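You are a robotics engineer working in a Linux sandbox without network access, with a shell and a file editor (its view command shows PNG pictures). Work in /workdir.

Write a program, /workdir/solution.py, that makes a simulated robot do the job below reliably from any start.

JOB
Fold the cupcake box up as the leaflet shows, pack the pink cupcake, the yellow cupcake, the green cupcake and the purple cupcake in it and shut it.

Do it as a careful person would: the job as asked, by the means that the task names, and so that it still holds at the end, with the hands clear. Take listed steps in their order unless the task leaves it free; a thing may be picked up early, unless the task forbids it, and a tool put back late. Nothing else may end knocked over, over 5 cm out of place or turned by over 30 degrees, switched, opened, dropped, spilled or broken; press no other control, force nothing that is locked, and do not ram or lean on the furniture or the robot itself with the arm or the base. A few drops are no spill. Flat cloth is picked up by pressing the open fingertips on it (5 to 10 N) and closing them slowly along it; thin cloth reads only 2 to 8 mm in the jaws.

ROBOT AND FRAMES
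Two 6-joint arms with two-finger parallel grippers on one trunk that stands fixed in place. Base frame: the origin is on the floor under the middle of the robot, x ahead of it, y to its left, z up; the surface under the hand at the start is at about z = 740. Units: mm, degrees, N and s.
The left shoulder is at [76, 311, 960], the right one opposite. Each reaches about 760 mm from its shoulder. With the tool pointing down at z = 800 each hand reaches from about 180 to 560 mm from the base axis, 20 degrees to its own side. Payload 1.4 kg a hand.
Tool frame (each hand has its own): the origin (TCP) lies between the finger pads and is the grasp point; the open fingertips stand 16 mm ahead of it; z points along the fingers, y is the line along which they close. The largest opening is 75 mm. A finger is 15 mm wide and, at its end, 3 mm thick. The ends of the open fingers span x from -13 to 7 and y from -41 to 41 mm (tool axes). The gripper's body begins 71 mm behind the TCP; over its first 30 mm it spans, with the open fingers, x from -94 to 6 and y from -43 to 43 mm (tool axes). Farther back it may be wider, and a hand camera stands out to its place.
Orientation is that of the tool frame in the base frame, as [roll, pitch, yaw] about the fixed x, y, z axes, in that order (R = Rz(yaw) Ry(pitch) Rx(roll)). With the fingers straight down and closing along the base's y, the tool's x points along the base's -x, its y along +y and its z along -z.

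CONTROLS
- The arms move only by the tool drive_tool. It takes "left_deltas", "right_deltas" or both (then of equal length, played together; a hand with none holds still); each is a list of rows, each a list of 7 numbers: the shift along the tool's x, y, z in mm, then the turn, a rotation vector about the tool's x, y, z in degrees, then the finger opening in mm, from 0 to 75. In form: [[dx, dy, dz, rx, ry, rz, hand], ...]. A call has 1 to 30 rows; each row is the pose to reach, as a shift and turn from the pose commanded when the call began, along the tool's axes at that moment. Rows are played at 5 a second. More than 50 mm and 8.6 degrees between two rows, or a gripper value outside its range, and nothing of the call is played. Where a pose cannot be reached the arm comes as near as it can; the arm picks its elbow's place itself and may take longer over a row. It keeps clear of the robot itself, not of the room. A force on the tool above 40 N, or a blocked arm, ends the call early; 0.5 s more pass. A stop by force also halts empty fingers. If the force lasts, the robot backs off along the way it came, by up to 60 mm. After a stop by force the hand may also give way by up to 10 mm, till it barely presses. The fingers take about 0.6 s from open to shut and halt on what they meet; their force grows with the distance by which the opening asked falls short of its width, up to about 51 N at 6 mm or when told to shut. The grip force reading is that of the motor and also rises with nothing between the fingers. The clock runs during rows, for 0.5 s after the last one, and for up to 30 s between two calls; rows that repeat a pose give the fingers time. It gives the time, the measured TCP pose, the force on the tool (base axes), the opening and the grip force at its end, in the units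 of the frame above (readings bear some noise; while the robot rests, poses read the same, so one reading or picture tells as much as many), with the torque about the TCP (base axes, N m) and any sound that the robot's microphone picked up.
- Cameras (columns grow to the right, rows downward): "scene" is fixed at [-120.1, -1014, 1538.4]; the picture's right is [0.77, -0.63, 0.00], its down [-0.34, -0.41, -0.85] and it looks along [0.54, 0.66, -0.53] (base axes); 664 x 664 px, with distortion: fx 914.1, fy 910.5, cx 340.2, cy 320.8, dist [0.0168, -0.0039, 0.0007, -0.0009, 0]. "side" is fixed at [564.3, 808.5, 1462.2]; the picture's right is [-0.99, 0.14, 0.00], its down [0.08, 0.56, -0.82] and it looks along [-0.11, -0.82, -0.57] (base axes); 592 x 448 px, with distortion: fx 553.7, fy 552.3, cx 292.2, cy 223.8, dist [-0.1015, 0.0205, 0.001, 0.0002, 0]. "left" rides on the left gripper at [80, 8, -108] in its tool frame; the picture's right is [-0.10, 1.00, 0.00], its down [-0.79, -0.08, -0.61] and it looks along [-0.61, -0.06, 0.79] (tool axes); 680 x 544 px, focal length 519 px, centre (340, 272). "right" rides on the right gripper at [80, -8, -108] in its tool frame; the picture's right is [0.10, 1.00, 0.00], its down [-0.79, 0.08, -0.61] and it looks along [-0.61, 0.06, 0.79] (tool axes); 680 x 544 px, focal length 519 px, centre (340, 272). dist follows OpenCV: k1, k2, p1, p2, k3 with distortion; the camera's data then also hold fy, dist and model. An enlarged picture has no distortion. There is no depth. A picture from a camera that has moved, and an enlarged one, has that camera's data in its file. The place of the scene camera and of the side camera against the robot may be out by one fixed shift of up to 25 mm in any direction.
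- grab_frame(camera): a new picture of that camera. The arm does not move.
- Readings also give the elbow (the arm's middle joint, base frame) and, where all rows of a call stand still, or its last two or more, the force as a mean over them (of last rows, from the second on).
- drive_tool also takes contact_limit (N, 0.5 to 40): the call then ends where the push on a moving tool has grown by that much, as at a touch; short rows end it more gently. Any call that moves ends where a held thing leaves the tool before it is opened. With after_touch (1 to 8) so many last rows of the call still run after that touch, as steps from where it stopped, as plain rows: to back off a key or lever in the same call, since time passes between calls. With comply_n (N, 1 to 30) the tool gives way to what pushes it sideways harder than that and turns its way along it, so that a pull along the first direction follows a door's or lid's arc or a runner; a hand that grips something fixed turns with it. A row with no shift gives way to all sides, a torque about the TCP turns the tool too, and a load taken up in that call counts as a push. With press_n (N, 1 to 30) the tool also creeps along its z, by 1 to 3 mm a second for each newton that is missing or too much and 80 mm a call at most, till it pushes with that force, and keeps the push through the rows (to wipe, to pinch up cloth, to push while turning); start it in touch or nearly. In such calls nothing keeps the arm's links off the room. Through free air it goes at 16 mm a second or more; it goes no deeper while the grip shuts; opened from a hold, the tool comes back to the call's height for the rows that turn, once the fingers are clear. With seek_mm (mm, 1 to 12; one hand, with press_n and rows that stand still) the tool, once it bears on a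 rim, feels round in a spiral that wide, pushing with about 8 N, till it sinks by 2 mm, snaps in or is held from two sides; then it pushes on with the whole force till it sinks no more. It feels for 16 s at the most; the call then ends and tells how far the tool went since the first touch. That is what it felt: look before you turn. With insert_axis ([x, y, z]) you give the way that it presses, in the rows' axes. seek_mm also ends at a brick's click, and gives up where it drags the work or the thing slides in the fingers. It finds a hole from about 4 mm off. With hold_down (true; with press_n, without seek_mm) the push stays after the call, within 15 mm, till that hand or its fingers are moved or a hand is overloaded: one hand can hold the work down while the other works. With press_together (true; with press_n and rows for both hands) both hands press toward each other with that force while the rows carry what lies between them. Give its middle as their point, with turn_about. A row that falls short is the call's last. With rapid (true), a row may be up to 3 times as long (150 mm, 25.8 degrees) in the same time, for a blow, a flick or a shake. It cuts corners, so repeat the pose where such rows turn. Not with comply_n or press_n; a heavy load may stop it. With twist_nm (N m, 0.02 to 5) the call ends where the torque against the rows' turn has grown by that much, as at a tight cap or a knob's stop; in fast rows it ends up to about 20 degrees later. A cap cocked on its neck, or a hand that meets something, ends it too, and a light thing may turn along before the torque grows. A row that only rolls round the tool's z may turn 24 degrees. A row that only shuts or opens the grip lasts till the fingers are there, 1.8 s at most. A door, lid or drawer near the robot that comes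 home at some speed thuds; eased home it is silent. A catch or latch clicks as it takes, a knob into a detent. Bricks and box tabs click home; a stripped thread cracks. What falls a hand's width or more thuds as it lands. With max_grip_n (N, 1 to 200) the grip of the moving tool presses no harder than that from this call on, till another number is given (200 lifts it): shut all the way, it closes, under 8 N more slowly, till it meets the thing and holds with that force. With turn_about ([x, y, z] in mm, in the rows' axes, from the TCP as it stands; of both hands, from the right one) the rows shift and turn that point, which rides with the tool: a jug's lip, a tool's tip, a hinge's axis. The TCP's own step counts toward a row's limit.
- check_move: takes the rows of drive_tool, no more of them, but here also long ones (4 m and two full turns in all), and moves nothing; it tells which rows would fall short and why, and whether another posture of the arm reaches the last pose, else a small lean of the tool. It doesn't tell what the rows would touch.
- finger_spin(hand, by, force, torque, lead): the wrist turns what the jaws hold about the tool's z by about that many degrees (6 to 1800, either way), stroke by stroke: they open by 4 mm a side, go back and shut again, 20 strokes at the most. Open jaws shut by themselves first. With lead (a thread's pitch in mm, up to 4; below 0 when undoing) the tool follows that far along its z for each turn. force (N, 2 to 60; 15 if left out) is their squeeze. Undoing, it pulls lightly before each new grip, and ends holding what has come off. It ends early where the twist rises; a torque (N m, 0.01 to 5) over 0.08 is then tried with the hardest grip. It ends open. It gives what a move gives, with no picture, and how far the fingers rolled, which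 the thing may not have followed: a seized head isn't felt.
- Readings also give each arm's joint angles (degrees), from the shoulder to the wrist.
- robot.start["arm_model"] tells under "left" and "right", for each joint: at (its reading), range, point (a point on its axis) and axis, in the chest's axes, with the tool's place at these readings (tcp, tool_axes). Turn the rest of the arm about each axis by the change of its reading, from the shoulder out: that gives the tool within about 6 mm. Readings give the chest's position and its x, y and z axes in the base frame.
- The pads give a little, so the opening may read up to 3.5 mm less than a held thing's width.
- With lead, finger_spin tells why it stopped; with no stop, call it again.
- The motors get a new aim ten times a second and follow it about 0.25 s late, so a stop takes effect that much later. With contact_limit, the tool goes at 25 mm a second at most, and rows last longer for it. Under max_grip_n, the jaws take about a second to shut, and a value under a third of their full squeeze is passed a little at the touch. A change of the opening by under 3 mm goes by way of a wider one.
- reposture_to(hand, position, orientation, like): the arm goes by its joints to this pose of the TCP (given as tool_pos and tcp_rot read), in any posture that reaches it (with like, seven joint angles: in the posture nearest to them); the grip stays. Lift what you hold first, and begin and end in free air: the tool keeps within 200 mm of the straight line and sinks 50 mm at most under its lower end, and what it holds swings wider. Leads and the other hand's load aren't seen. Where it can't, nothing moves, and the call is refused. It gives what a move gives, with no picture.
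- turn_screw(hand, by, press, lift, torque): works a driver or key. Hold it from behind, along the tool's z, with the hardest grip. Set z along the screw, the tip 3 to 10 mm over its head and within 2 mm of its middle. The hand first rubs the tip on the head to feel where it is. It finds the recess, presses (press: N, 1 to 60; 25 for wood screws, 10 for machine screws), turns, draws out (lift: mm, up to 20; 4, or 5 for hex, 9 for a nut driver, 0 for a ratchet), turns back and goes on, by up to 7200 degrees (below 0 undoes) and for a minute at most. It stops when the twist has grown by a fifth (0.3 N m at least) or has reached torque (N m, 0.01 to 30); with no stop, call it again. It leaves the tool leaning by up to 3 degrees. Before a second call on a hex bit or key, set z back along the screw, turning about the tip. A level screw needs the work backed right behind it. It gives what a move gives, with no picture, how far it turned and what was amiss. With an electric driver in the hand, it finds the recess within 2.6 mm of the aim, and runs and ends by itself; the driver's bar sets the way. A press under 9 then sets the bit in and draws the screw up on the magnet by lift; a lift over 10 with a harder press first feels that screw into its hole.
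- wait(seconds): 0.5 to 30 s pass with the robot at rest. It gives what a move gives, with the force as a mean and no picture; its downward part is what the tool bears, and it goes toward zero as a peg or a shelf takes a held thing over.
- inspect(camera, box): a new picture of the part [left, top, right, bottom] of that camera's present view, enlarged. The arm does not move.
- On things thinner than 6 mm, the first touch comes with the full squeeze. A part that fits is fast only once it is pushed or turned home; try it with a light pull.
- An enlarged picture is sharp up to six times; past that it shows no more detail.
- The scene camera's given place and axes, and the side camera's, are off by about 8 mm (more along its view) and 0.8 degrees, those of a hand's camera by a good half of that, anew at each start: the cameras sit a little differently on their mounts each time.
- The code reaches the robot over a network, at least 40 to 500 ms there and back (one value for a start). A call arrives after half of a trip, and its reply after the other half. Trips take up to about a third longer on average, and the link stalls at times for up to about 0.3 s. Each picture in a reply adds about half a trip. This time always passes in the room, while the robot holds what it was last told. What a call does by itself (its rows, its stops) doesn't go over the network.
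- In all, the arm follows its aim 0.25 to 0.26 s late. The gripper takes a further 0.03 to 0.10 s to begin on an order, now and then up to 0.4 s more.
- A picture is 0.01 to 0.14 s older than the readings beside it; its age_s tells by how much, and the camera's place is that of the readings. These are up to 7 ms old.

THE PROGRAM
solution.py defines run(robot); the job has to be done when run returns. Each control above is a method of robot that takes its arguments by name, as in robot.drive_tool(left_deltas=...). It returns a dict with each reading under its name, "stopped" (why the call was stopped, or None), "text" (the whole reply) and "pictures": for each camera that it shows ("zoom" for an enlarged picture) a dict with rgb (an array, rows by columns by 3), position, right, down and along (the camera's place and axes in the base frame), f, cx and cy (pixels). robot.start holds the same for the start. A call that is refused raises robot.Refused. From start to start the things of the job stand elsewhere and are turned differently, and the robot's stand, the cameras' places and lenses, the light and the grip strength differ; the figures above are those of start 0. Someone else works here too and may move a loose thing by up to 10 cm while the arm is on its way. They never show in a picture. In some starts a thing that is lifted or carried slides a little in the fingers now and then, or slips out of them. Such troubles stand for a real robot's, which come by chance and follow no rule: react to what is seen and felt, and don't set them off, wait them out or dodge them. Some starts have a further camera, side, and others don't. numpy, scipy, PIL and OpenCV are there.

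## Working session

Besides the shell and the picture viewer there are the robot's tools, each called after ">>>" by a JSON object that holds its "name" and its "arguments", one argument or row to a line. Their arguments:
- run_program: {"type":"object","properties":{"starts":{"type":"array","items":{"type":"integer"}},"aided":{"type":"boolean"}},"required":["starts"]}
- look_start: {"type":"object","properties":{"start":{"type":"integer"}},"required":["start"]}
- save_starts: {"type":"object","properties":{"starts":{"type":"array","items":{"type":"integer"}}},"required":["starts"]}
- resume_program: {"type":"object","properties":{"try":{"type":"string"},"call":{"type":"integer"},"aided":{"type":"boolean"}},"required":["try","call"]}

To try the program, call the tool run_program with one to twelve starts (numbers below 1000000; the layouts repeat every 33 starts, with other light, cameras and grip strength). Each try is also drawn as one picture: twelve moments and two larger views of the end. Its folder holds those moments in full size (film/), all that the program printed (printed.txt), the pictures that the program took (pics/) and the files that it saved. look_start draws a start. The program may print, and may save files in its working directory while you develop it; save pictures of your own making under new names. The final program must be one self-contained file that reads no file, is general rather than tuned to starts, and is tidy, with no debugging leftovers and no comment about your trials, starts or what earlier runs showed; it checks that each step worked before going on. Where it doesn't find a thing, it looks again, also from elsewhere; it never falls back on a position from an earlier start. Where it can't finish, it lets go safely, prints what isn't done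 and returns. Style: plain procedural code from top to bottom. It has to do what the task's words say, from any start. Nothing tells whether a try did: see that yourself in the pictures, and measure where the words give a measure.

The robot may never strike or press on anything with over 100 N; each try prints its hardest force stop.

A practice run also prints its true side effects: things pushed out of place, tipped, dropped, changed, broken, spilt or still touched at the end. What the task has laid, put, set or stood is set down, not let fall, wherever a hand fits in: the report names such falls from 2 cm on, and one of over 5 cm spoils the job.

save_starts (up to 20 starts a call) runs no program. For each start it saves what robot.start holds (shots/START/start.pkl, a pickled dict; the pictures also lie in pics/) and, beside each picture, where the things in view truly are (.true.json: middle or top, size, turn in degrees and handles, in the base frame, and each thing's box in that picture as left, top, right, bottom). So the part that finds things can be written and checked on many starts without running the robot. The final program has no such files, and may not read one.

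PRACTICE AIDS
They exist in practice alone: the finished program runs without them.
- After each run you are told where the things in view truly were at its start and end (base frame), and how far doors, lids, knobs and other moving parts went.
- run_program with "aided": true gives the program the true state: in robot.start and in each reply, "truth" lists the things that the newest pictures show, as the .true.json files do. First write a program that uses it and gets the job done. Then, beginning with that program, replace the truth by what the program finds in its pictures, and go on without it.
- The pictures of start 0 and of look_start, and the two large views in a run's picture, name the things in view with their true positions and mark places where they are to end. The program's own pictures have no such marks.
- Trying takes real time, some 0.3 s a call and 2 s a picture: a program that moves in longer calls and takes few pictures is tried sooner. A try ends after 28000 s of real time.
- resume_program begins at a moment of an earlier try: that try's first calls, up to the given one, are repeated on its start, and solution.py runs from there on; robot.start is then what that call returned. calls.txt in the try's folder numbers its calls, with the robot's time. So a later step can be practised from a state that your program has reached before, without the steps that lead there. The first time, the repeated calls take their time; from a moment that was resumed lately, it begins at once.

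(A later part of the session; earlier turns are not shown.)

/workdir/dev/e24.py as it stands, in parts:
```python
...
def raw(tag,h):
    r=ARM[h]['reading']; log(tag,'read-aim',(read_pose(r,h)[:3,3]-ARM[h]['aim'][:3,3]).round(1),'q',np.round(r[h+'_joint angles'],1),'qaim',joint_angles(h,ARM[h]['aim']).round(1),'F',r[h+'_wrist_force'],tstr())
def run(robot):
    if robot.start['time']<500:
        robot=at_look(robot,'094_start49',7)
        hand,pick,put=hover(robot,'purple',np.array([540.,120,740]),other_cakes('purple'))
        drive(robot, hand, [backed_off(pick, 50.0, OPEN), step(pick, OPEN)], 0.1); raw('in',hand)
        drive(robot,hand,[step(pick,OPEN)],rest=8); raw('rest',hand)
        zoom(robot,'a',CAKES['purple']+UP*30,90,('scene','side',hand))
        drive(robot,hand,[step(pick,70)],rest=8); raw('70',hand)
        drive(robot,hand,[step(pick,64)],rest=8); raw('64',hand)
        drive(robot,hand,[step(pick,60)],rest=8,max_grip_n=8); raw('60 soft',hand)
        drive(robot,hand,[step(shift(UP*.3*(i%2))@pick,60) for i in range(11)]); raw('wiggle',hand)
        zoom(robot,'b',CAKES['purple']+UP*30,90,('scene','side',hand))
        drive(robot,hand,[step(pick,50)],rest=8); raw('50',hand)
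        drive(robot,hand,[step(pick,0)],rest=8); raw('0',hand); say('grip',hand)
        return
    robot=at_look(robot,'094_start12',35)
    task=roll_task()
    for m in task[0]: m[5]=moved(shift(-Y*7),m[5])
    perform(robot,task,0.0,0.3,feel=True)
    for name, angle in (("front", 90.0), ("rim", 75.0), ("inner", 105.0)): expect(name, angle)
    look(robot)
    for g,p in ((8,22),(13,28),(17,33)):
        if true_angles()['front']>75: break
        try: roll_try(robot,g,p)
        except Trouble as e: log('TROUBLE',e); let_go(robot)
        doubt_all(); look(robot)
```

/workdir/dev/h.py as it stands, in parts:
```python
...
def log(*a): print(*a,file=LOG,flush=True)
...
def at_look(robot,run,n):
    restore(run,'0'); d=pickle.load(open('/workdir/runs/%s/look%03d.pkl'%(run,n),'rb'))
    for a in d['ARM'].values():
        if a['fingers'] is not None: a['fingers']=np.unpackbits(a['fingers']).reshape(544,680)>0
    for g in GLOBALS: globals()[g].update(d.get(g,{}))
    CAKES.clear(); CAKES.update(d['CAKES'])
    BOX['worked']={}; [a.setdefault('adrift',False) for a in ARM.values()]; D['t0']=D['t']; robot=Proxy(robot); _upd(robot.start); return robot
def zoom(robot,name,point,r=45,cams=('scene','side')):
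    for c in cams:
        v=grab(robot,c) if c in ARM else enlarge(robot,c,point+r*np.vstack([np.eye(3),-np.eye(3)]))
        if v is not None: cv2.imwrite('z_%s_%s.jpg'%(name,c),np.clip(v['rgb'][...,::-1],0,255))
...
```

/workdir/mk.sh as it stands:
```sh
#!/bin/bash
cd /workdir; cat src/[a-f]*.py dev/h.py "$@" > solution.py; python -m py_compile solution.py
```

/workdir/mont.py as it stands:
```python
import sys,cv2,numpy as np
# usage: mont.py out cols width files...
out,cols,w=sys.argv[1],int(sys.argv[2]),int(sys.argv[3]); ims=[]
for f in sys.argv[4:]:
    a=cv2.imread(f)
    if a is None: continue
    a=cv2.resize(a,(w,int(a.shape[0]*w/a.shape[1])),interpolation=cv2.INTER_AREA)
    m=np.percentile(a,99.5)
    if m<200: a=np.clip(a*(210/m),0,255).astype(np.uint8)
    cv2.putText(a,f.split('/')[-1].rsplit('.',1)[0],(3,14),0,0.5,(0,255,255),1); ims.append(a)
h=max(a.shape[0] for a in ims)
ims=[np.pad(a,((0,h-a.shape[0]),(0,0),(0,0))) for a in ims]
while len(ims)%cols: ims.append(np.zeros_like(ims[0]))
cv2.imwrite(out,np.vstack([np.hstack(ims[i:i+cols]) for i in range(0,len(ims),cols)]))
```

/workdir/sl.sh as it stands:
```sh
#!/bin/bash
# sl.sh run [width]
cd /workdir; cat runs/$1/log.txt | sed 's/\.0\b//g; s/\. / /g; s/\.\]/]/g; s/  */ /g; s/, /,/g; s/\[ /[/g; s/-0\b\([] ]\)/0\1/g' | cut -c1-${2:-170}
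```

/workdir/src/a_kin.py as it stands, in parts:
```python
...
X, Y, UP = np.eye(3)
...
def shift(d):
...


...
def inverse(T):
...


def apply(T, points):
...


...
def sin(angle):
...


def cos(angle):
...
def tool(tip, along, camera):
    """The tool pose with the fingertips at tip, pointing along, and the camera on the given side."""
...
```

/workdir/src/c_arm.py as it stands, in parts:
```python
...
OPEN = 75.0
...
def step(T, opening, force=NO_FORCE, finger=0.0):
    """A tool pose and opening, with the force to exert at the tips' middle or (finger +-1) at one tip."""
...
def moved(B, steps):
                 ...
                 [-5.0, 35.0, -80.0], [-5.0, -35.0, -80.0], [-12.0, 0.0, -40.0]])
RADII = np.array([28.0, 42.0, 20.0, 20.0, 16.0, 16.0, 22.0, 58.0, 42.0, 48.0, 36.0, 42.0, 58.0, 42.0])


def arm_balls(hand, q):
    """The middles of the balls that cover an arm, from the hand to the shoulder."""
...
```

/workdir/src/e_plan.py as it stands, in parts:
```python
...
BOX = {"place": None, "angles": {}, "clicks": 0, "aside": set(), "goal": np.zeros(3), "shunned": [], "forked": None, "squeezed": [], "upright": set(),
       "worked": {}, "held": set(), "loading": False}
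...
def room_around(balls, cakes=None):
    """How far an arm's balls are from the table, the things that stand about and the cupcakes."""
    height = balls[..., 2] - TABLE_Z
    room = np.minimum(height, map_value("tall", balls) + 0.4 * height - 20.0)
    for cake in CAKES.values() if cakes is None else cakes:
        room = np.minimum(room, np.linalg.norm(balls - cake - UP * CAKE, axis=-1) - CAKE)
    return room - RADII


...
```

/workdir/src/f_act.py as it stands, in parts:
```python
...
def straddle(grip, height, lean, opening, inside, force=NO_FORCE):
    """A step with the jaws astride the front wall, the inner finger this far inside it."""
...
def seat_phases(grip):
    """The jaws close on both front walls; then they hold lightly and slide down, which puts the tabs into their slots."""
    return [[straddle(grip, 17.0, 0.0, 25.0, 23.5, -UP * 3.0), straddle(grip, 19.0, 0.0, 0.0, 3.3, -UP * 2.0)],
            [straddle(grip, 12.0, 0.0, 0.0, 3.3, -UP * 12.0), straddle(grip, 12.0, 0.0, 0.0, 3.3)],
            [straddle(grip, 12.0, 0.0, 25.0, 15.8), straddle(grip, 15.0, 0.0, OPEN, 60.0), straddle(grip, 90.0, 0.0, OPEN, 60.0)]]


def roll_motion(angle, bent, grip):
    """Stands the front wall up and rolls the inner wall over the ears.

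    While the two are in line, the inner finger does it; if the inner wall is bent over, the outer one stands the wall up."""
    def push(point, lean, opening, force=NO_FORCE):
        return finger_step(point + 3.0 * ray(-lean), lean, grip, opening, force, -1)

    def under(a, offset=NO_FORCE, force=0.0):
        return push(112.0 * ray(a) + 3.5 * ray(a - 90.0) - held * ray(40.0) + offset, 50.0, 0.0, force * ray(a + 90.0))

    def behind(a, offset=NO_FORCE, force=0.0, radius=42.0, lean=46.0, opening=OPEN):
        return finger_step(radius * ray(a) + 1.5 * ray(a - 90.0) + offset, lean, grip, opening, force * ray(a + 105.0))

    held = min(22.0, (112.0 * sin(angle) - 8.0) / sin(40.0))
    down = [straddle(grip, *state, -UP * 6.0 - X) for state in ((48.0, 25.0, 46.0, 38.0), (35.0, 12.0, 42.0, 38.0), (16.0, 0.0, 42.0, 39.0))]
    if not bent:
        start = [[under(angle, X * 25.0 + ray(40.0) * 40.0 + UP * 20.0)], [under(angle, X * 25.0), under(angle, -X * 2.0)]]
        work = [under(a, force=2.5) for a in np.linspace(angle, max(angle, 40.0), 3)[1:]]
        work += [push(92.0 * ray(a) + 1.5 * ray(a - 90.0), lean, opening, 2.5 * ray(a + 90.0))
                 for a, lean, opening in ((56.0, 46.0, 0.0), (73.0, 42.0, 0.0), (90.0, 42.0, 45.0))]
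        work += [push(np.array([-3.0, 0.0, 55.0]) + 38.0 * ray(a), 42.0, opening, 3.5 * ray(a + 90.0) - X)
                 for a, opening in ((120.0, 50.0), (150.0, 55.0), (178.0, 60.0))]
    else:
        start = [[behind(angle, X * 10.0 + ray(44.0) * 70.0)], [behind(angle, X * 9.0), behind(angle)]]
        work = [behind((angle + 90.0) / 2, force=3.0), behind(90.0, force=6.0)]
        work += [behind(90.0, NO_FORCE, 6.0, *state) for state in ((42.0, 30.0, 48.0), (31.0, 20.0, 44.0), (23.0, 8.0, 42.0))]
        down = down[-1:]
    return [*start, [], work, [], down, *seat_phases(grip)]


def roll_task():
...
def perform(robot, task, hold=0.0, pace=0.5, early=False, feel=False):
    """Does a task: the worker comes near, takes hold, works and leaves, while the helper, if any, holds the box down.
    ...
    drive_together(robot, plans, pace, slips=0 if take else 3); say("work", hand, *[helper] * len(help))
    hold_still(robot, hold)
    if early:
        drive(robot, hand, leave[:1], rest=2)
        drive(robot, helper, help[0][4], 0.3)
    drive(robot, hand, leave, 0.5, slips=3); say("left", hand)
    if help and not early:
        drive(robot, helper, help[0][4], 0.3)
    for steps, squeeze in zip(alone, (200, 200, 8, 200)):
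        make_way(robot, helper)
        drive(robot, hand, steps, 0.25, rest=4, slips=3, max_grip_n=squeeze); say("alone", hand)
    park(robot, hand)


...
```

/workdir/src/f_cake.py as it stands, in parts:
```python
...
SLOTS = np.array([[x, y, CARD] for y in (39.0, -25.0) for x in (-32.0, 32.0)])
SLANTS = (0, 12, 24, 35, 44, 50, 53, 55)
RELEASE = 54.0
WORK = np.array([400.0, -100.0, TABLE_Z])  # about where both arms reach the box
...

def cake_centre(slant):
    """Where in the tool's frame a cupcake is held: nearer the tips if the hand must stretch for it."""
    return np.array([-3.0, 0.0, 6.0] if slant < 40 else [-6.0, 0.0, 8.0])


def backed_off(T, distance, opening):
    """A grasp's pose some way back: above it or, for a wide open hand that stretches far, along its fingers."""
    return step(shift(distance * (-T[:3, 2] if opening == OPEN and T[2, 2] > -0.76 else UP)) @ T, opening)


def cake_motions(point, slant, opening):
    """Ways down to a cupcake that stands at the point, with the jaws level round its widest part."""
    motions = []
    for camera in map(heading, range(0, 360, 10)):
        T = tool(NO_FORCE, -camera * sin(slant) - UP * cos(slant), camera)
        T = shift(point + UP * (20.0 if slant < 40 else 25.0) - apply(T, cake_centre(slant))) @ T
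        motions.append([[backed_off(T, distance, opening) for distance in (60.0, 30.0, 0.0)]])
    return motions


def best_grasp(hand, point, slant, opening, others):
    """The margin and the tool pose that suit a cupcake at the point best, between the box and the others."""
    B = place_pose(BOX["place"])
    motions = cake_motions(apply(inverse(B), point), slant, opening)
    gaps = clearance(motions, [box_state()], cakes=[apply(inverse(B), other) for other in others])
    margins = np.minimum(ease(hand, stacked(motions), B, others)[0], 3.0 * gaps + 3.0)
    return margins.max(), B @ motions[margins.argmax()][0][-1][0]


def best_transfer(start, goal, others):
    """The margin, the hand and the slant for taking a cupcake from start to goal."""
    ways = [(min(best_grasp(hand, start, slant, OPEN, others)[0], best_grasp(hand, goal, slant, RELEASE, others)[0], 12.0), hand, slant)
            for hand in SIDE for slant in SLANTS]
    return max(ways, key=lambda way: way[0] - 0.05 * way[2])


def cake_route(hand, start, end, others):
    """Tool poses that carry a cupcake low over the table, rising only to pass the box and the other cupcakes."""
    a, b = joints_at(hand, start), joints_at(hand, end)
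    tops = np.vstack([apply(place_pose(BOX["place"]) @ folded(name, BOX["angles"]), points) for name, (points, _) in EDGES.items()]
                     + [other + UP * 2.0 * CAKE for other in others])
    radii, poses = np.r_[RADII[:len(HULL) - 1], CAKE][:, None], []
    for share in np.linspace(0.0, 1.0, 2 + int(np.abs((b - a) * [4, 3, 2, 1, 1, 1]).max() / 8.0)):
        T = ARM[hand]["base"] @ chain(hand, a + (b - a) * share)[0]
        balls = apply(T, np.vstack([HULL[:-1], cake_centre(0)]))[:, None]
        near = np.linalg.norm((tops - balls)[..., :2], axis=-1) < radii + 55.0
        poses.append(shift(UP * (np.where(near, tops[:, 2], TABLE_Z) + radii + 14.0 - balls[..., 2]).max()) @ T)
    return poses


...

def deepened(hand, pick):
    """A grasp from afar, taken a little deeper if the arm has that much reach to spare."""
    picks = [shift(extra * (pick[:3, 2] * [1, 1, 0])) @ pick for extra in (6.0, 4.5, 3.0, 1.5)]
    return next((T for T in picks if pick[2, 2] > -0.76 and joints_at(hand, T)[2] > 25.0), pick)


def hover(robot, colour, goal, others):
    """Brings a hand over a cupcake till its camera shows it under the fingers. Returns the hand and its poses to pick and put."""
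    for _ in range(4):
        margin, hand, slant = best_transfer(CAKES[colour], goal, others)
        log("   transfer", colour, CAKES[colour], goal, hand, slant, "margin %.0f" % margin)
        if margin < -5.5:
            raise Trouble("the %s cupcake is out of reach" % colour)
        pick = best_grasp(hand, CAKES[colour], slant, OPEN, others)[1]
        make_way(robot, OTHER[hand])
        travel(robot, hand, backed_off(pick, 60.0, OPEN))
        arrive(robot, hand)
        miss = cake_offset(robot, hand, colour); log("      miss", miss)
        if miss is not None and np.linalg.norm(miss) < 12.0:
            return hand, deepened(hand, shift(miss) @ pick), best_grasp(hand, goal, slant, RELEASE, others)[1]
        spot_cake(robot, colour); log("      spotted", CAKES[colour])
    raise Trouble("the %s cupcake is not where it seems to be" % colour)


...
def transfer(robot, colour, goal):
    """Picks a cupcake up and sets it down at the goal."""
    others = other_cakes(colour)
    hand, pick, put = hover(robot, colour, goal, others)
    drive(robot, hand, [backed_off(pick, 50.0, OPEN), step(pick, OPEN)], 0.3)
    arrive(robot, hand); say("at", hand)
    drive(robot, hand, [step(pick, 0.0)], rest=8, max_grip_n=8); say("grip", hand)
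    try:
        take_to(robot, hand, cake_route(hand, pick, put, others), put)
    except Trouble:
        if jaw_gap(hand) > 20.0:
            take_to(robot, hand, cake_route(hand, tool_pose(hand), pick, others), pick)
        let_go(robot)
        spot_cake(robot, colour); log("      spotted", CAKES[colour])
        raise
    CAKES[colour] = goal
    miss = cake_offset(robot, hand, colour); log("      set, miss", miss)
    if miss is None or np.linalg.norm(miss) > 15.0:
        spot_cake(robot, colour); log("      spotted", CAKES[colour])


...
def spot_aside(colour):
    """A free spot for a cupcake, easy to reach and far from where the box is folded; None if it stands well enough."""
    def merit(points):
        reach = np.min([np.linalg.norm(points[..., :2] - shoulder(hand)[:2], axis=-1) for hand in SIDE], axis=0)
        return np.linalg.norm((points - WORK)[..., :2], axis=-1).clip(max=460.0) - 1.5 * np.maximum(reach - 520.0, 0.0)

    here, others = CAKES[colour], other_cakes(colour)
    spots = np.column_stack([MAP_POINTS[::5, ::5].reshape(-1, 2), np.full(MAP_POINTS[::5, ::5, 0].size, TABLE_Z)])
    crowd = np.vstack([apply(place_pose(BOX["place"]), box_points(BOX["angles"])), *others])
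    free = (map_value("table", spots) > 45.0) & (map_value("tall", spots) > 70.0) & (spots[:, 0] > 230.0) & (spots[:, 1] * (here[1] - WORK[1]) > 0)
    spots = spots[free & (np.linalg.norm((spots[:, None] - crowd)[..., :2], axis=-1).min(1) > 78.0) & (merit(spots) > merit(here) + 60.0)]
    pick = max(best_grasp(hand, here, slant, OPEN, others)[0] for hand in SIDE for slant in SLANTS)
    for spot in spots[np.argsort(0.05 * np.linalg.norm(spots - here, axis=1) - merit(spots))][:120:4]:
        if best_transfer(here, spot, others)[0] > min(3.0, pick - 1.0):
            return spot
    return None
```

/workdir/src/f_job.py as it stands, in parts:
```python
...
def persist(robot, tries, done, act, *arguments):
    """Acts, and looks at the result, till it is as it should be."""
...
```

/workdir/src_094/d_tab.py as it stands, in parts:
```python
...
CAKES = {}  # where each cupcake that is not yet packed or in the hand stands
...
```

```bash
cd /workdir; ./sl.sh 099_start49 200; ./sl.sh 100_start12 200; python mont.py /tmp/m.png 3 500 runs/099_start49/z_*.jpg
```

```text
 transfer purple [690.2 -5.6 740 ] [540 120 740] right 50 margin 3
 arrive t200 r [28 378 58] e [4 4 4] F [0 0 0] w75 
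 miss [0.2 -0.3 0 ]
in read-aim [12.4 4.3 36.1] q [25.5 81.2 0 27.6 12.1 89.7 3.7] qaim [25.5 84.1 26.6 14.7 89.4 3.8] F [-5.6,-3.2,4.9] 
rest read-aim [0.8 -1 6.9] q [25.5 82 0 29.7 13.2 89.7 3.7] qaim [25.5 84.1 26.6 14.7 89.4 3.8] F [-5.9,-2.3,0.9] 
70 read-aim [-3.1 -2.8 -4.2] q [25.4 82.7 0 30.1 13.4 89.3 3.7] qaim [25.5 84.1 26.6 14.7 89.4 3.8] F [-8,-4.3,2.5] 
64 read-aim [-4.1 -2.8 -4.9] q [25.4 82.1 0 31.3 12.8 89.4 3.7] qaim [25.5 84.1 26.6 14.7 89.4 3.8] F [-14.5,-7.5,4] 
60 soft read-aim [-3.8 -2.3 -4.7] q [25.5 82.4 0 30.7 13.1 89.5 3.7] qaim [25.5 84.1 26.6 14.7 89.4 3.8] F [-10.6,-4.9,3.4] 
wiggle read-aim [-8.4 -4 -16 ] q [25.5 83.1 0 30.8 13.8 89.5 3.7] qaim [25.5 84.1 26.6 14.7 89.4 3.8] F [-5.7,-3.4,3.4] 
50 read-aim [-2.7 -1.4 -4.3] q [25.5 83.4 0 28.7 14.1 89.5 3.7] qaim [25.5 84.1 26.6 14.7 89.4 3.8] F [-2.4,-1.3,1.9] 
0 read-aim [-2.8 -2.3 -4.6] q [25.5 82.7 0 30.1 13.2 89.5 3.8] qaim [25.5 84.1 26.6 14.7 89.4 3.8] F [-8.1,-3.8,4.2] pu(712,4,761 t0) 
grip t227 r [33 418 11] e [0 -4 -5] F [1 9 -4] w0 
 way left [2,301] margin 13
hold t1246 r [33 30 5] e [2 1 -2] F [0 -3 -16] w0 
 felt -3.4
near t1259 l [3 -175 9] e [1 -1 1] F [-1 2 -1] w0 
work t1264 l [1 -61 38] e [-1 2 4] F [0 0 -2] w61 r [33 31 5] e [2 1 -2] F [0 -3 -16] w0 box(361,-115,741,-178 t0) F=88 T=78 I=11 
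left t1264 l [1 -61 38] e [-1 2 4] F [0 0 -2] w61 
alone t1276 l [3 -62 9] e [2 -3 -9] F [-1 1 -2] w42 box(360,-105,741,-178 t0) T=97 I=43 
alone t1278 l [2 -78 14] e [4 -5 -8] F [0 0 -1] w8 box(358,-112,747,-178 t2) F=90 T=72 I=108 
alone t1281 l [1 -79 9] e [1 -4 -5] F [1 0 0] w9 box(359,-113,743,-178 t1) T=75 I=106 
alone t1285 l [0 -56 86] e [0 -2 -6] F [0 1 1] w74 box(359,-112,741,-178 t0) T=77 I=102 
```

View /tmp/m.png

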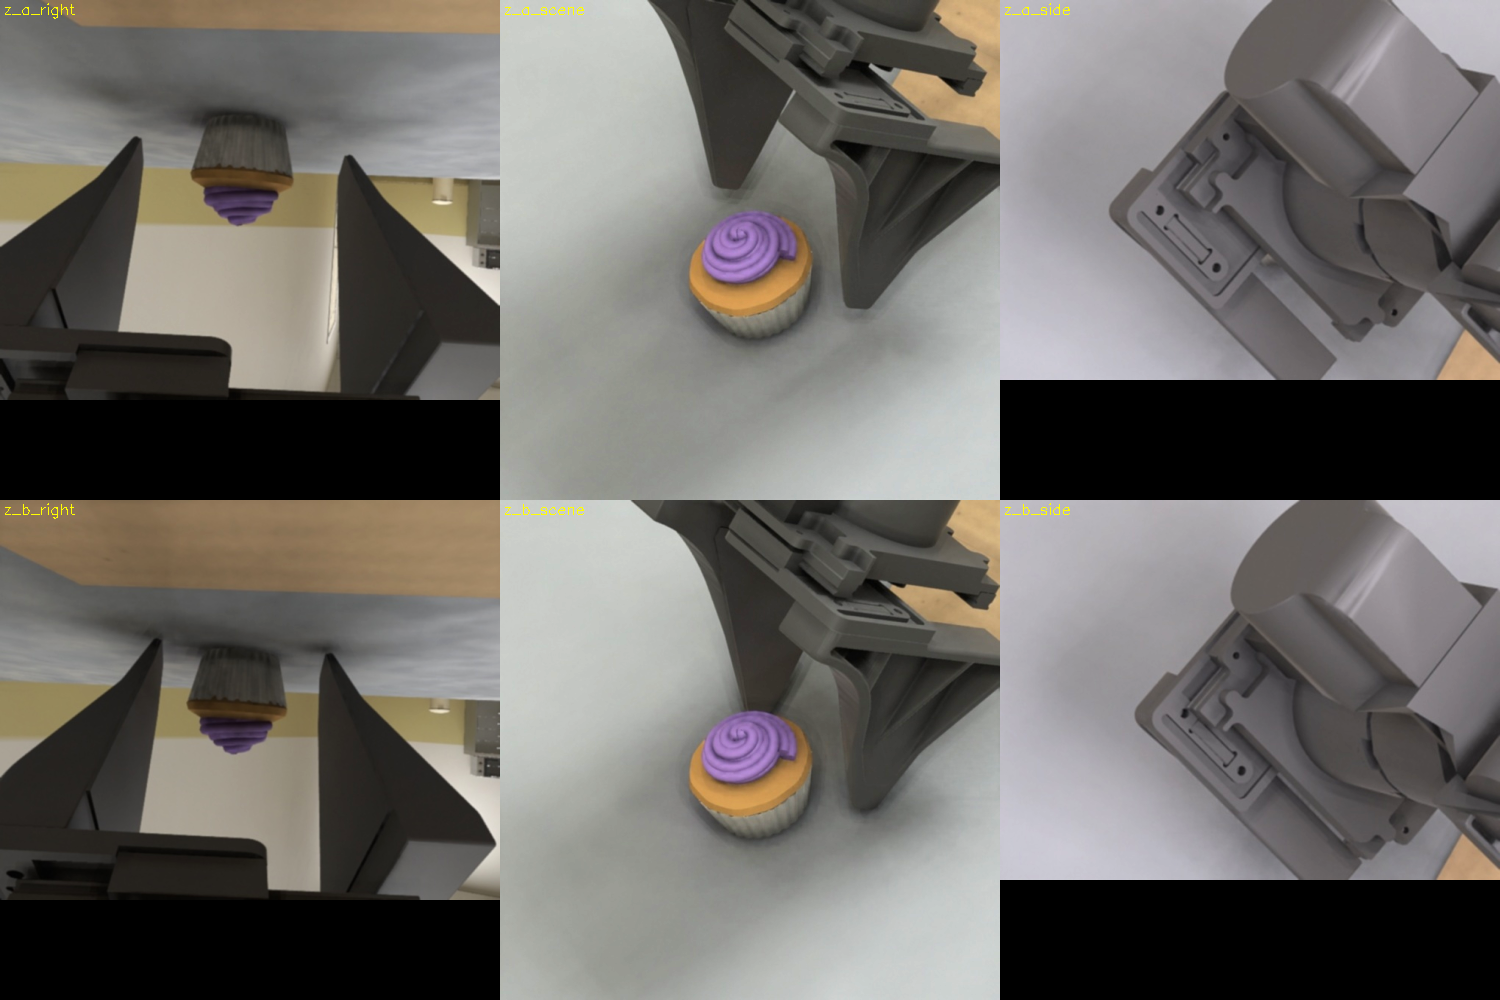

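```bash
cd /workdir && grep -n "cake_centre\|SLANTS\|slant" src/f_cake.py src/f_job.py src/f_k_look.py src/d_*.py | cut -c1-60 | head -40; python - <<'EOF'
s=open('src/f_cake.py').read()
def rep(a,b):
    global s
    assert a in s,a
    s=s.replace(a,b)
rep('''SLANTS = (0, 12, 24, 35, 44, 50, 53, 55)
''','''# Ways to hold a cupcake, the best first: the tool's slant, and how far beyond and above the cupcake's foot the tips are.
GRASPS = ((0, -3, 10), (12, -1, 10), (24, 2, 10), (35, 4, 10), (44, 8, 14), (50, 13, 15), (53, 13, 16), (55, 13, 18),
          (56, 13, 20), (56, 8, 20), (56, 3, 20))
''')
rep(s[s.index('def cake_centre'):s.index('def backed_off')],'')
rep(s[s.index('def deepened'):s.index('def hover')],'')
rep('deepened(hand, shift(miss) @ pick)','shift(miss) @ pick')
rep(s[s.index('def cake_motions'):s.index('def best_grasp')],'''def cake_motions(point, grasp, opening):
    """Ways down to a cupcake that stands at the point, with the jaws level round its widest part."""
    slant, beyond, height = grasp
    poses = [tool(point - camera * beyond + UP * height, -camera * sin(slant) - UP * cos(slant), camera)
             for camera in map(heading, range(0, 360, 10))]
    return [[[backed_off(T, distance, opening) for distance in (60.0, 30.0, 0.0)]] for T in poses]


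''')
rep('def best_grasp(hand, point, slant,','def best_grasp(hand, point, grasp,')
rep('apply(inverse(B), point), slant, opening)','apply(inverse(B), point), grasp, opening)')
rep(s[s.index('def best_transfer'):s.index('def cake_route')],'''def best_transfer(start, goal, others):
    """The margin, the hand and the grasp for taking a cupcake from start to goal."""
    ways = [(min(best_grasp(hand, start, grasp, OPEN, others)[0], best_grasp(hand, goal, grasp, RELEASE, others)[0], 12.0), hand, grasp)
            for hand in SIDE for grasp in GRASPS]
    return max(ways, key=lambda way: way[0] - 0.5 * GRASPS.index(way[2]))


''')
rep('cake_centre(0)]','UP * 6.0]')
rep('margin, hand, slant = best_transfer','margin, hand, grasp = best_transfer')
rep('hand, slant, "margin','hand, grasp, "margin')
rep('if margin < -5.5:','if margin < -4.0:')
rep('CAKES[colour], slant, OPEN','CAKES[colour], grasp, OPEN')
rep('goal, slant, RELEASE, others)[1]','goal, grasp, RELEASE, others)[1]')
rep('best_grasp(hand, here, slant, OPEN, others)[0] for hand in SIDE for slant in SLANTS','best_grasp(hand, here, grasp, OPEN, others)[0] for hand in SIDE for grasp in GRASPS')
rep('step(pick, OPEN)], 0.3)','step(pick, OPEN)], 0.15)')
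open('src/f_cake.py','w').write(s)
s=open('src/e_plan.py').read()
rep('''    room = np.minimum(height, map_value''','''    room = np.minimum(height + UNDERSIDE, map_value''')
open('src/e_plan.py','w').write(s)
s=open('src/c_arm.py').read()
rep('''58.0, 42.0])

''','''58.0, 42.0])
UNDERSIDE = np.eye(len(RADII))[0] * 9.0  # the camera may come this much nearer to the table than its ball

''')
open('src/c_arm.py','w').write(s)
s=open('dev/e24.py').read()
i=s.index("        hand,pick,put=hover"); j=s.index("    robot=at_look(robot,'094_start12'")
s=s[:i]+'''        global arrive
        old=arrive
        def arrive(robot,hand):
            old(robot,hand); raw('arr',hand); D['z']=D.get('z',0)+1
            if D['z']==2: zoom(robot,'a',CAKES['purple']+UP*30,90,('scene',hand))
        try: persist(robot,2,lambda:'purple' in BOX['aside'],move_aside,'purple')
        except Trouble as e: log(e)
        return
'''+s[j:]
s=s.replace("for m in task[0]: m[5]=moved(shift(-Y*7),m[5])","for m in task[0]: m[3]=m[3][:4]+moved(shift(-Y*14),m[3][4:]); m[5]=[step(shift(-Y*14)@T,o+12,f,g) for T,o,f,g in m[5]]")
open('dev/e24.py','w').write(s)
EOF
grep -n "room_around" src/*.py | cut -c1-150; ./mk.sh dev/e24.py
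```

```text
src/f_cake.py:6:SLANTS = (0, 12, 24, 35, 44, 50, 53, 55)
src/f_cake.py:19:def cake_centre(slant):
src/f_cake.py:21:    return np.array([-3.0, 0.0, 6.0] if sla
src/f_cake.py:29:def cake_motions(point, slant, opening):
src/f_cake.py:33:        T = tool(NO_FORCE, -camera * sin(sl
src/f_cake.py:34:        T = shift(point + UP * (20.0 if sla
src/f_cake.py:39:def best_grasp(hand, point, slant, opening,
src/f_cake.py:42:    motions = cake_motions(apply(inverse(B)
src/f_cake.py:49:    """The margin, the hand and the slant f
src/f_cake.py:50:    ways = [(min(best_grasp(hand, start, sl
src/f_cake.py:51:            for hand in SIDE for slant in S
src/f_cake.py:63:        balls = apply(T, np.vstack([HULL[:-
src/f_cake.py:105:        margin, hand, slant = best_transfe
src/f_cake.py:106:        log("   transfer", colour, CAKES[c
src/f_cake.py:109:        pick = best_grasp(hand, CAKES[colo
src/f_cake.py:115:            return hand, deepened(hand, sh
src/f_cake.py:172:    pick = max(best_grasp(hand, here, slan
src/e_plan.py:17:def room_around(balls, cakes=None):
src/e_plan.py:40:        room = room_around(balls[near][:, :T.shape[1]], cakes)
src/f_job.py:11:    poses = poses[(tips[:, 2] > TABLE_Z + 110) & (tips[:, 1] * SIDE[hand] > -160) & (tips[:, 0] > 225) & (room_around(balls).min(-1) >
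```

>>> {"name": "resume_program", "arguments": {
  "try": "094_start49",
  "call": 97,
  "aided": true
}}

```text
start 49: the program ran to its end; ended at 237 s after 24 calls; force stops 0; side effects: none; picture: runs/101_start49/film.png
truly, at the start (base frame, mm): cupcake box middle [340.0, -202.0, 741.0], turned -57.0 degrees; pink cupcake middle [680.0, 144.0, 761.0], turned 165.0 degrees; cupcake box inside top [341.0, -201.0, 743.0], turned -57.0 degrees; yellow cupcake middle [366.0, 39.0, 761.0], turned 138.0 degrees; green cupcake middle [558.0, 85.0, 761.0], turned -34.0 degrees; purple cupcake middle [708.0, 2.0, 761.0], turned 148.0 degrees; cupcake box right side middle [397.0, -288.0, 741.0], turned to -0.0 degrees (shut 90.0, open 0.0); cupcake box front wall middle [250.0, -261.0, 741.0], turned to -0.0 degrees (shut 90.0, open 0.0); cupcake box left side middle [283.0, -116.0, 741.0], turned to -0.0 degrees (shut 90.0, open 0.0); cupcake box back wall middle [430.0, -142.0, 741.0], turned to -0.0 degrees (shut 90.0, open 0.0); cupcake box wall top middle [225.0, -278.0, 741.0], turned to -0.0 degrees (shut 90.0, open 0.0); cupcake box right front ear middle [307.0, -347.0, 741.0], turned to -0.0 degrees (shut 90.0, open 0.0); cupcake box right back ear middle [487.0, -228.0, 741.0], turned to 0.0 degrees (shut 90.0, open 0.0); cupcake box left front ear middle [194.0, -175.0, 741.0], turned to -0.0 degrees (shut 90.0, open 0.0); cupcake box inner wall middle [200.0, -294.0, 741.0], turned to -0.0 degrees (shut 90.0, open 0.0); cupcake box left back ear middle [373.0, -56.0, 741.0], turned to 0.0 degrees (shut 90.0, open 0.0)
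truly, at the end (base frame, mm): cupcake box middle [340.0, -202.0, 741.0], turned -57.0 degrees; pink cupcake middle [551.0, 280.0, 761.0], turned 125.0 degrees; cupcake box inside top [341.0, -201.0, 743.0], turned -57.0 degrees; yellow cupcake middle [491.0, 221.0, 761.0], turned 168.0 degrees; green cupcake middle [571.0, 201.0, 761.0], turned -44.0 degrees; purple cupcake middle [558.0, 128.0, 761.0], turned -152.0 degrees; cupcake box inner wall middle [200.0, -294.0, 741.0], turned to -0.0 degrees (shut 90.0, open 0.0); cupcake box wall top middle [225.0, -278.0, 741.0], turned to -0.0 degrees (shut 90.0, open 0.0); cupcake box front wall middle [250.0, -261.0, 741.0], turned to -0.0 degrees (shut 90.0, open 0.0); cupcake box right front ear middle [307.0, -347.0, 741.0], turned to -0.0 degrees (shut 90.0, open 0.0); cupcake box left front ear middle [194.0, -175.0, 741.0], turned to -0.0 degrees (shut 90.0, open 0.0); cupcake box right side middle [397.0, -288.0, 741.0], turned to -0.0 degrees (shut 90.0, open 0.0); cupcake box left side middle [283.0, -116.0, 741.0], turned to -0.0 degrees (shut 90.0, open 0.0); leaflet middle [500.0, -518.0, 873.0], turned -131.0 degrees; cupcake box back wall middle [430.0, -142.0, 741.0], turned to -0.0 degrees (shut 90.0, open 0.0); cupcake box right back ear middle [487.0, -228.0, 741.0], turned to 0.0 degrees (shut 90.0, open 0.0)
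truly, parts that move: cupcake box right side turns from 90 (shut) to 0 (open) degrees: -0 at the start, -0 to -0 on the way, -0 at the end; cupcake box front wall turns from 90 (shut) to 0 (open) degrees: -0 at the start, -0 to -0 on the way, -0 at the end; cupcake box left side turns from 90 (shut) to 0 (open) degrees: -0 at the start, -0 to -0 on the way, -0 at the end; cupcake box back wall turns from 90 (shut) to 0 (open) degrees: -0 at the start, -0 to -0 on the way, -0 at the end; cupcake box wall top turns from 90 (shut) to 0 (open) degrees: -0 at the start, -0 to -0 on the way, -0 at the end; cupcake box right front ear turns from 90 (shut) to 0 (open) degrees: -0 at the start, -0 to -0 on the way, -0 at the end; cupcake box right back ear turns from 90 (shut) to 0 (open) degrees: 0 at the start, 0 to 0 on the way, 0 at the end; cupcake box left front ear turns from 90 (shut) to 0 (open) degrees: -0 at the start, -0 to -0 on the way, -0 at the end
[ WARN:0@11.378] global loadsave.cpp:1063 imwrite_ Unsupported depth image for selected encoder is fallbacked to CV_8U.
```

>>> {"name": "resume_program", "arguments": {
  "try": "094_start12",
  "call": 491,
  "aided": true
}}

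```text
start 12: the program ran to its end; ended at 1382 s after 62 calls; force stops 1, the hardest at 40 N; side effects: none; picture: runs/102_start12/film.png
truly, at the start (base frame, mm): cupcake box middle [460.0, -31.0, 741.0], turned -169.0 degrees; pink cupcake middle [489.0, 248.0, 761.0], turned -169.0 degrees; cupcake box inside top [460.0, -33.0, 743.0], turned -169.0 degrees; yellow cupcake middle [649.0, 124.0, 761.0], turned 170.0 degrees; green cupcake middle [346.0, 222.0, 761.0], turned 104.0 degrees; purple cupcake middle [311.0, 138.0, 761.0], turned -167.0 degrees; cupcake box right side middle [359.0, -50.0, 741.0], turned to -0.0 degrees (shut 90.0, open 0.0); cupcake box right front ear middle [339.0, 55.0, 741.0], turned to -0.0 degrees (shut 90.0, open 0.0); cupcake box right back ear middle [379.0, -156.0, 741.0], turned to 0.0 degrees (shut 90.0, open 0.0); cupcake box front wall middle [440.0, 75.0, 741.0], turned to -0.0 degrees (shut 90.0, open 0.0); cupcake box wall top middle [434.0, 105.0, 741.0], turned to -0.0 degrees (shut 90.0, open 0.0); cupcake box inner wall middle [428.0, 134.0, 741.0], turned to -0.0 degrees (shut 90.0, open 0.0); cupcake box back wall middle [480.0, -137.0, 741.0], turned to -0.0 degrees (shut 90.0, open 0.0); cupcake box right lid wing middle [409.0, -259.0, 741.0], turned to 0.0 degrees (shut 90.0, open 0.0); cupcake box left side middle [561.0, -12.0, 741.0], turned to -0.0 degrees (shut 90.0, open 0.0); cupcake box left front ear middle [541.0, 94.0, 741.0], turned to -0.0 degrees (shut 90.0, open 0.0)
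truly, at the end (base frame, mm): cupcake box middle [347.0, -104.0, 741.0], turned 177.0 degrees; pink cupcake middle [525.0, 351.0, 761.0], turned -79.0 degrees; cupcake box inside top [347.0, -105.0, 743.0], turned 177.0 degrees; yellow cupcake middle [568.0, 268.0, 761.0], turned -140.0 degrees; green cupcake middle [351.0, 363.0, 761.0], turned 105.0 degrees; purple cupcake middle [432.0, 364.0, 761.0], turned -167.0 degrees; cupcake box right back ear middle [296.0, -182.0, 768.0], turned to 84.8 degrees (shut 90.0, open 0.0); cupcake box left back ear middle [391.0, -186.0, 768.0], turned to 86.0 degrees (shut 90.0, open 0.0); cupcake box right side middle [271.0, -100.0, 768.0], turned to 89.3 degrees (shut 90.0, open 0.0); cupcake box back wall middle [342.0, -212.0, 742.0], turned to 1.1 degrees (shut 90.0, open 0.0); cupcake box left side middle [424.0, -107.0, 768.0], turned to 89.7 degrees (shut 90.0, open 0.0); cupcake box inner wall middle [352.0, -13.0, 801.0], turned to 68.7 degrees (shut 90.0, open 0.0); cupcake box lid middle [338.0, -315.0, 743.0], turned to -0.7 degrees (shut 90.0, open 0.0); cupcake box right lid wing middle [245.0, -314.0, 743.0], turned to 0.9 degrees (shut 90.0, open 0.0); cupcake box left lid wing middle [430.0, -322.0, 743.0], turned to 0.9 degrees (shut 90.0, open 0.0); cupcake box right front ear middle [304.0, -23.0, 768.0], turned to 88.8 degrees (shut 90.0, open 0.0)
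truly, parts that move: cupcake box right side turns from 90 (shut) to 0 (open) degrees: -0 at the start, -0 to 91.9 on the way, 89.3 at the end; cupcake box right front ear turns from 90 (shut) to 0 (open) degrees: -0 at the start, -0 to 90.5 on the way, 88.8 at the end; cupcake box right back ear turns from 90 (shut) to 0 (open) degrees: 0 at the start, 0 to 86.5 on the way, 84.8 at the end; cupcake box front wall turns from 90 (shut) to 0 (open) degrees: -0 at the start, -0 to 90.5 on the way, 88.1 at the end; cupcake box wall top turns from 90 (shut) to 0 (open) degrees: -0 at the start, -0 to 87.5 on the way, 35.2 at the end; cupcake box inner wall turns from 90 (shut) to 0 (open) degrees: -0 at the start, -0 to 118.9 on the way, 68.7 at the end; cupcake box back wall turns from 90 (shut) to 0 (open) degrees: -0 at the start, -0 to 4 on the way, 1.1 at the end; cupcake box right lid wing turns from 90 (shut) to 0 (open) degrees: 0 at the start, 0 to 0.9 on the way, 0.9 at the end
```

```bash
cd /workdir; ./sl.sh 101_start49 200; ./sl.sh 102_start12 200; python mont.py /tmp/m.png 2 500 runs/101_start49/z_*.jpg
```

```text
aside purple [690.2 -5.6 740 ] [540 120 740]
 transfer purple [690.2 -5.6 740 ] [540 120 740] left (55,13,18) margin 2
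 arrive t201 l [2 401 56] e [2 3 4] F [-1 0 0] w75 
 arrive t203 l [2 401 56] e [2 3 4] F [0 -1 0] w75 
arr read-aim [3.7 0 3.6] q [25.1 62.3 0 65.4 -5.9 88.6 0.3] qaim [25.3 61.9 66.9 -6.8 89 0.5] F [0.3,0.6,0.5] 
 miss [0.8 1.4 0 ]
 arrive t208 l [42 426 22] e [0 2 4] F [3 1 0] w75 
 arrive t210 l [42 426 22] e [1 2 4] F [3 2 0] w75 
arr read-aim [1.5 0.6 4 ] q [25.2 82.6 0 32 6.9 88.7 0.3] qaim [25.4 83.1 31.6 7.2 89.1 0.6] F [-3.1,1.8,0.4] 
at t210 l [42 426 22] e [1 2 4] F [3 2 0] w75 
grip t215 l [42 426 19] e [0 1 1] F [1 2 0] w42 
over t216 l [38 423 27] e [-4 -1 -12] F [-1 -1 0] w42 pu(704,4,769 t2) 
over t221 l [-157 372 36] e [-1 0 -4] F [0 -1 0] w42 pu(560,129,779 t1) 
over t222 l [-157 371 34] e [-2 -1 1] F [0 0 0] w42 
 arrive t226 l [-158 369 17] e [-3 -3 -1] F [0 -1 -2] w42 pu(558,128,762 t1) 
arr read-aim [4.3 -0.8 10.2] q [31.7 50.9 0 92.4 3.7 137.4 52.2] qaim [31.7 51.8 92.8 3.3 136.9 51.9] F [0.5,0.9,1.7] 
down t226 l [-158 369 17] e [-3 -3 -1] F [0 -1 -2] w42 
 set,miss [-0.7 1.3 0 ]
 way left [2,151] margin 13
hold t1246 r [3 20 5] e [2 1 -3] F [-1 -4 -17] w0 
 felt -3.4
near t1258 l [3 -174 10] e [0 -1 1] F [-1 2 0] w0 box(361,-115,741,-178 t0) 
work t1264 l [-1 -71 43] e [-2 7 10] F [-1 0 -3] w60 r [3 21 5] e [2 1 -3] F [0 -4 -16] w0 F=89 T=67 I=11 
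left t1264 l [-1 -71 43] e [-2 7 10] F [-1 0 -3] w60 
alone t1277 l [5 -59 10] e [3 -4 -8] F [0 1 -2] w55 box(361,-95,741,-177 t0) F=84 T=88 I=25 
alone t1279 l [4 -69 10] e [3 -4 -11] F [0 -1 0] w45 box(360,-103,742,-178 t0) F=80 T=5 I=119 lfe=89 
alone t1282 l [4 -68 10] e [2 -3 -4] F [1 0 0] w46 box(361,-104,742,-178 t0) T=15 I=110 
alone t1286 l [6 -75 86] e [0 -1 -6] F [0 -1 0] w75 box(366,-131,741,-178 t0) F=50 T=25 I=64 
== roll_task () t1291
 place [365 -140 -180] -> [[360,-120,180]] 0.6s
 way left [0] margin 16
near t1306 l [78 -37 37] e [-1 -3 2] F [0 2 1] w40 
take t1308 l [74 -36 37] e [0 -1 2] F [0 0 -1] w2 box(365,-132,742,-178 t0) rs=92 
work t1310 l [73 -36 36] e [-2 4 1] F [1 -3 0] w2 box(360,-119,742,-179 t0) 
left t1311 l [75 -58 79] e [-1 1 -2] F [0 -1 1] w40 box(360,-119,741,-179 t0) rs=90 
 carried 1 [359 -127 -181] for [360 -120 -180]
 way left [2,7] margin 11
work t1344 l [2 -58 38] e [1 4 10] F [-2 5 -4] w42 F=90 T=46 I=76 lfe=91 
free t1353 l [1 -68 43] e [-7 32 15] F [-1 2 0] w42 box(366,-157,742,180 t0) F=78 I=78 lfe=89 
close t1356 l [-1 -80 32] e [-2 7 2] F [1 -2 -2] w8 box(360,-129,743,-179 t1) F=90 T=61 I=119 
light t1358 l [-1 -80 32] e [-2 7 2] F [1 -1 -2] w9 
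slide t1359 l [-2 -80 31] e [-2 7 6] F [0 0 -9] w9 box(360,-128,743,-179 t1) 
slide t1361 l [-1 -81 24] e [-2 6 4] F [-1 -2 -14] w9 box(361,-128,743,-179 t1) T=68 I=112 lbe=86 
 ODD ['stopped in row 4 (left hand): the force on the tool passed its limit at 40 N (the readings are from after the stop); the commanded pose is now the measured one']
TROUBLE an arm was held up: stopped in row 4 (left hand): the force on the tool passed its limit at 40 N (the readings are from after the stop); the commanded pose is now the measured one
anchor t1372 l [157 -307 358] e [0 1 1] F [0 0 0] w75 box(347,-104,741,177 t0) rbe=85 F=88 T=56 I=69 
anchor t1372 r [42 202 326] e [0 0 0] F [1 -1 0] w75 
 fit q0.83 ['right front ear','left front ear'] moved 23
```

```bash
cd /workdir && python - <<'EOF'
s=open('src/f_act.py').read()
def rep(a,b):
    global s
    assert a in s,a
    s=s.replace(a,b)
rep("((48.0, 25.0, 46.0, 38.0), (35.0, 12.0, 42.0, 38.0), (16.0, 0.0, 42.0, 39.0))","((48.0, 25.0, 46.0, 40.0), (35.0, 12.0, 40.0, 38.0), (20.0, 0.0, 33.0, 32.0))")
rep("straddle(grip, 17.0, 0.0, 25.0, 23.5, -UP * 3.0)","straddle(grip, 17.0, 0.0, 22.0, 20.5, -UP * 3.0)")
rep("(200, 200, 8, 200)","(200, 20, 8, 200)")
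open('src/f_act.py','w').write(s)
EOF
cat > dev/e25.py <<'EOF'
def run(robot):
    robot=at_look(robot,'094_start12',35)
    perform(robot,roll_task(),0.0,0.3,feel=True)
EOF
./mk.sh dev/e25.py
```

```text
(no output)
```

>>> {"name": "resume_program", "arguments": {
  "try": "094_start12",
  "call": 491,
  "aided": true
}}

```text
start 12: the program ran to its end; ended at 1292 s after 17 calls; force stops 0; side effects: none; picture: runs/103_start12/film.png
truly, at the start (base frame, mm): cupcake box middle [460.0, -31.0, 741.0], turned -169.0 degrees; pink cupcake middle [489.0, 248.0, 761.0], turned -169.0 degrees; cupcake box inside top [460.0, -33.0, 743.0], turned -169.0 degrees; yellow cupcake middle [649.0, 124.0, 761.0], turned 170.0 degrees; green cupcake middle [346.0, 222.0, 761.0], turned 104.0 degrees; purple cupcake middle [311.0, 138.0, 761.0], turned -167.0 degrees; cupcake box right side middle [359.0, -50.0, 741.0], turned to -0.0 degrees (shut 90.0, open 0.0); cupcake box right front ear middle [339.0, 55.0, 741.0], turned to -0.0 degrees (shut 90.0, open 0.0); cupcake box right back ear middle [379.0, -156.0, 741.0], turned to 0.0 degrees (shut 90.0, open 0.0); cupcake box front wall middle [440.0, 75.0, 741.0], turned to -0.0 degrees (shut 90.0, open 0.0); cupcake box wall top middle [434.0, 105.0, 741.0], turned to -0.0 degrees (shut 90.0, open 0.0); cupcake box inner wall middle [428.0, 134.0, 741.0], turned to -0.0 degrees (shut 90.0, open 0.0); cupcake box back wall middle [480.0, -137.0, 741.0], turned to -0.0 degrees (shut 90.0, open 0.0); cupcake box right lid wing middle [409.0, -259.0, 741.0], turned to 0.0 degrees (shut 90.0, open 0.0); cupcake box left side middle [561.0, -12.0, 741.0], turned to -0.0 degrees (shut 90.0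, open 0.0); cupcake box left front ear middle [541.0, 94.0, 741.0], turned to -0.0 degrees (shut 90.0, open 0.0)
truly, at the end (base frame, mm): cupcake box middle [360.0, -132.0, 741.0], turned -179.0 degrees; pink cupcake middle [525.0, 351.0, 761.0], turned -79.0 degrees; cupcake box inside top [360.0, -134.0, 743.0], turned -179.0 degrees; yellow cupcake middle [568.0, 268.0, 761.0], turned -140.0 degrees; green cupcake middle [351.0, 363.0, 761.0], turned 105.0 degrees; purple cupcake middle [432.0, 364.0, 761.0], turned -167.0 degrees; cupcake box right back ear middle [314.0, -213.0, 768.0], turned to 85.8 degrees (shut 90.0, open 0.0); cupcake box right lid wing middle [272.0, -348.0, 743.0], turned to 0.9 degrees (shut 90.0, open 0.0); cupcake box left back ear middle [409.0, -211.0, 768.0], turned to 86.9 degrees (shut 90.0, open 0.0); cupcake box lid middle [364.0, -343.0, 743.0], turned to -0.8 degrees (shut 90.0, open 0.0); cupcake box back wall middle [362.0, -240.0, 742.0], turned to 1.0 degrees (shut 90.0, open 0.0); cupcake box right side middle [283.0, -133.0, 768.0], turned to 89.6 degrees (shut 90.0, open 0.0); cupcake box lid flap middle [366.0, -441.0, 743.0], turned to 0.4 degrees (shut 90.0, open 0.0); cupcake box left lid wing middle [457.0, -344.0, 743.0], turned to 0.9 degrees (shut 90.0, open 0.0); cupcake box left side middle [436.0, -130.0, 768.0], turned to 90.0 degrees (shut 90.0, open 0.0); cupcake box inner wall middle [358.0, -42.0, 800.0], turned to 47.5 degrees (shut 90.0, open 0.0)
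truly, parts that move: cupcake box right side turns from 90 (shut) to 0 (open) degrees: -0 at the start, -0 to 90.1 on the way, 89.6 at the end; cupcake box right front ear turns from 90 (shut) to 0 (open) degrees: -0 at the start, -0 to 90 on the way, 89 at the end; cupcake box right back ear turns from 90 (shut) to 0 (open) degrees: 0 at the start, 0 to 86.5 on the way, 85.8 at the end; cupcake box front wall turns from 90 (shut) to 0 (open) degrees: -0 at the start, -0 to 89.4 on the way, 50.5 at the end; cupcake box wall top turns from 90 (shut) to 0 (open) degrees: -0 at the start, -0 to 97.1 on the way, 56.1 at the end; cupcake box inner wall turns from 90 (shut) to 0 (open) degrees: -0 at the start, -0 to 87.9 on the way, 47.5 at the end; cupcake box back wall turns from 90 (shut) to 0 (open) degrees: -0 at the start, -0 to 2.1 on the way, 1 at the end; cupcake box right lid wing turns from 90 (shut) to 0 (open) degrees: 0 at the start, 0 to 0.9 on the way, 0.9 at the end
```

```bash
cd /workdir; ./sl.sh 103_start12 200
```

```text
 way left [2,269] margin 13
hold t1246 r [32 21 5] e [1 2 -2] F [0 -6 -21] w0 
 felt -3.4
near t1259 l [2 -174 9] e [0 -1 1] F [1 0 -1] w0 box(361,-115,741,-178 t0) 
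work t1264 l [1 -61 38] e [-1 3 5] F [1 0 -2] w60 r [32 21 5] e [1 1 -2] F [-1 -3 -17] w0 F=89 T=76 I=12 
left t1264 l [1 -61 38] e [-1 3 5] F [1 0 -2] w60 
alone t1277 l [4 -66 13] e [3 -2 -9] F [-1 1 -3] w33 box(359,-115,741,-179 t0) T=97 I=55 
alone t1280 l [3 -74 18] e [2 1 -3] F [-2 2 -1] w19 box(359,-114,744,-179 t2) T=82 I=85 B=2 
alone t1283 l [2 -74 15] e [2 0 1] F [0 0 -1] w19 box(358,-113,742,-179 t0) T=80 I=88 
alone t1287 l [3 -75 90] e [2 -1 -2] F [0 1 1] w75 box(360,-132,741,-179 t0) F=50 T=56 I=48 lfe=89 
```

```bash
cd /workdir && sed -i 's/(200, 20, 8, 200)/(200, 200, 8, 200)/; s/straddle(grip, 12.0, 0.0, 0.0, 3.3, -UP \* 12.0), straddle(grip, 12.0, 0.0, 0.0, 3.3)/straddle(grip, 12.0, 0.0, 0.0, 3.3, -UP * 14.0), straddle(grip, 12.0, 0.0, 0.0, 3.3)/; s/straddle(grip, 19.0, 0.0, 0.0, 3.3, -UP \* 2.0)/straddle(grip, 24.0, 0.0, 0.0, 3.3, -UP * 2.0)/' src/f_act.py && grep -n "3.3, -UP" src/f_act.py && ./mk.sh dev/e25.py
```

```text
111:    return [[straddle(grip, 17.0, 0.0, 22.0, 20.5, -UP * 3.0), straddle(grip, 24.0, 0.0, 0.0, 3.3, -UP * 2.0)],
112:            [straddle(grip, 12.0, 0.0, 0.0, 3.3, -UP * 14.0), straddle(grip, 12.0, 0.0, 0.0, 3.3)],
```

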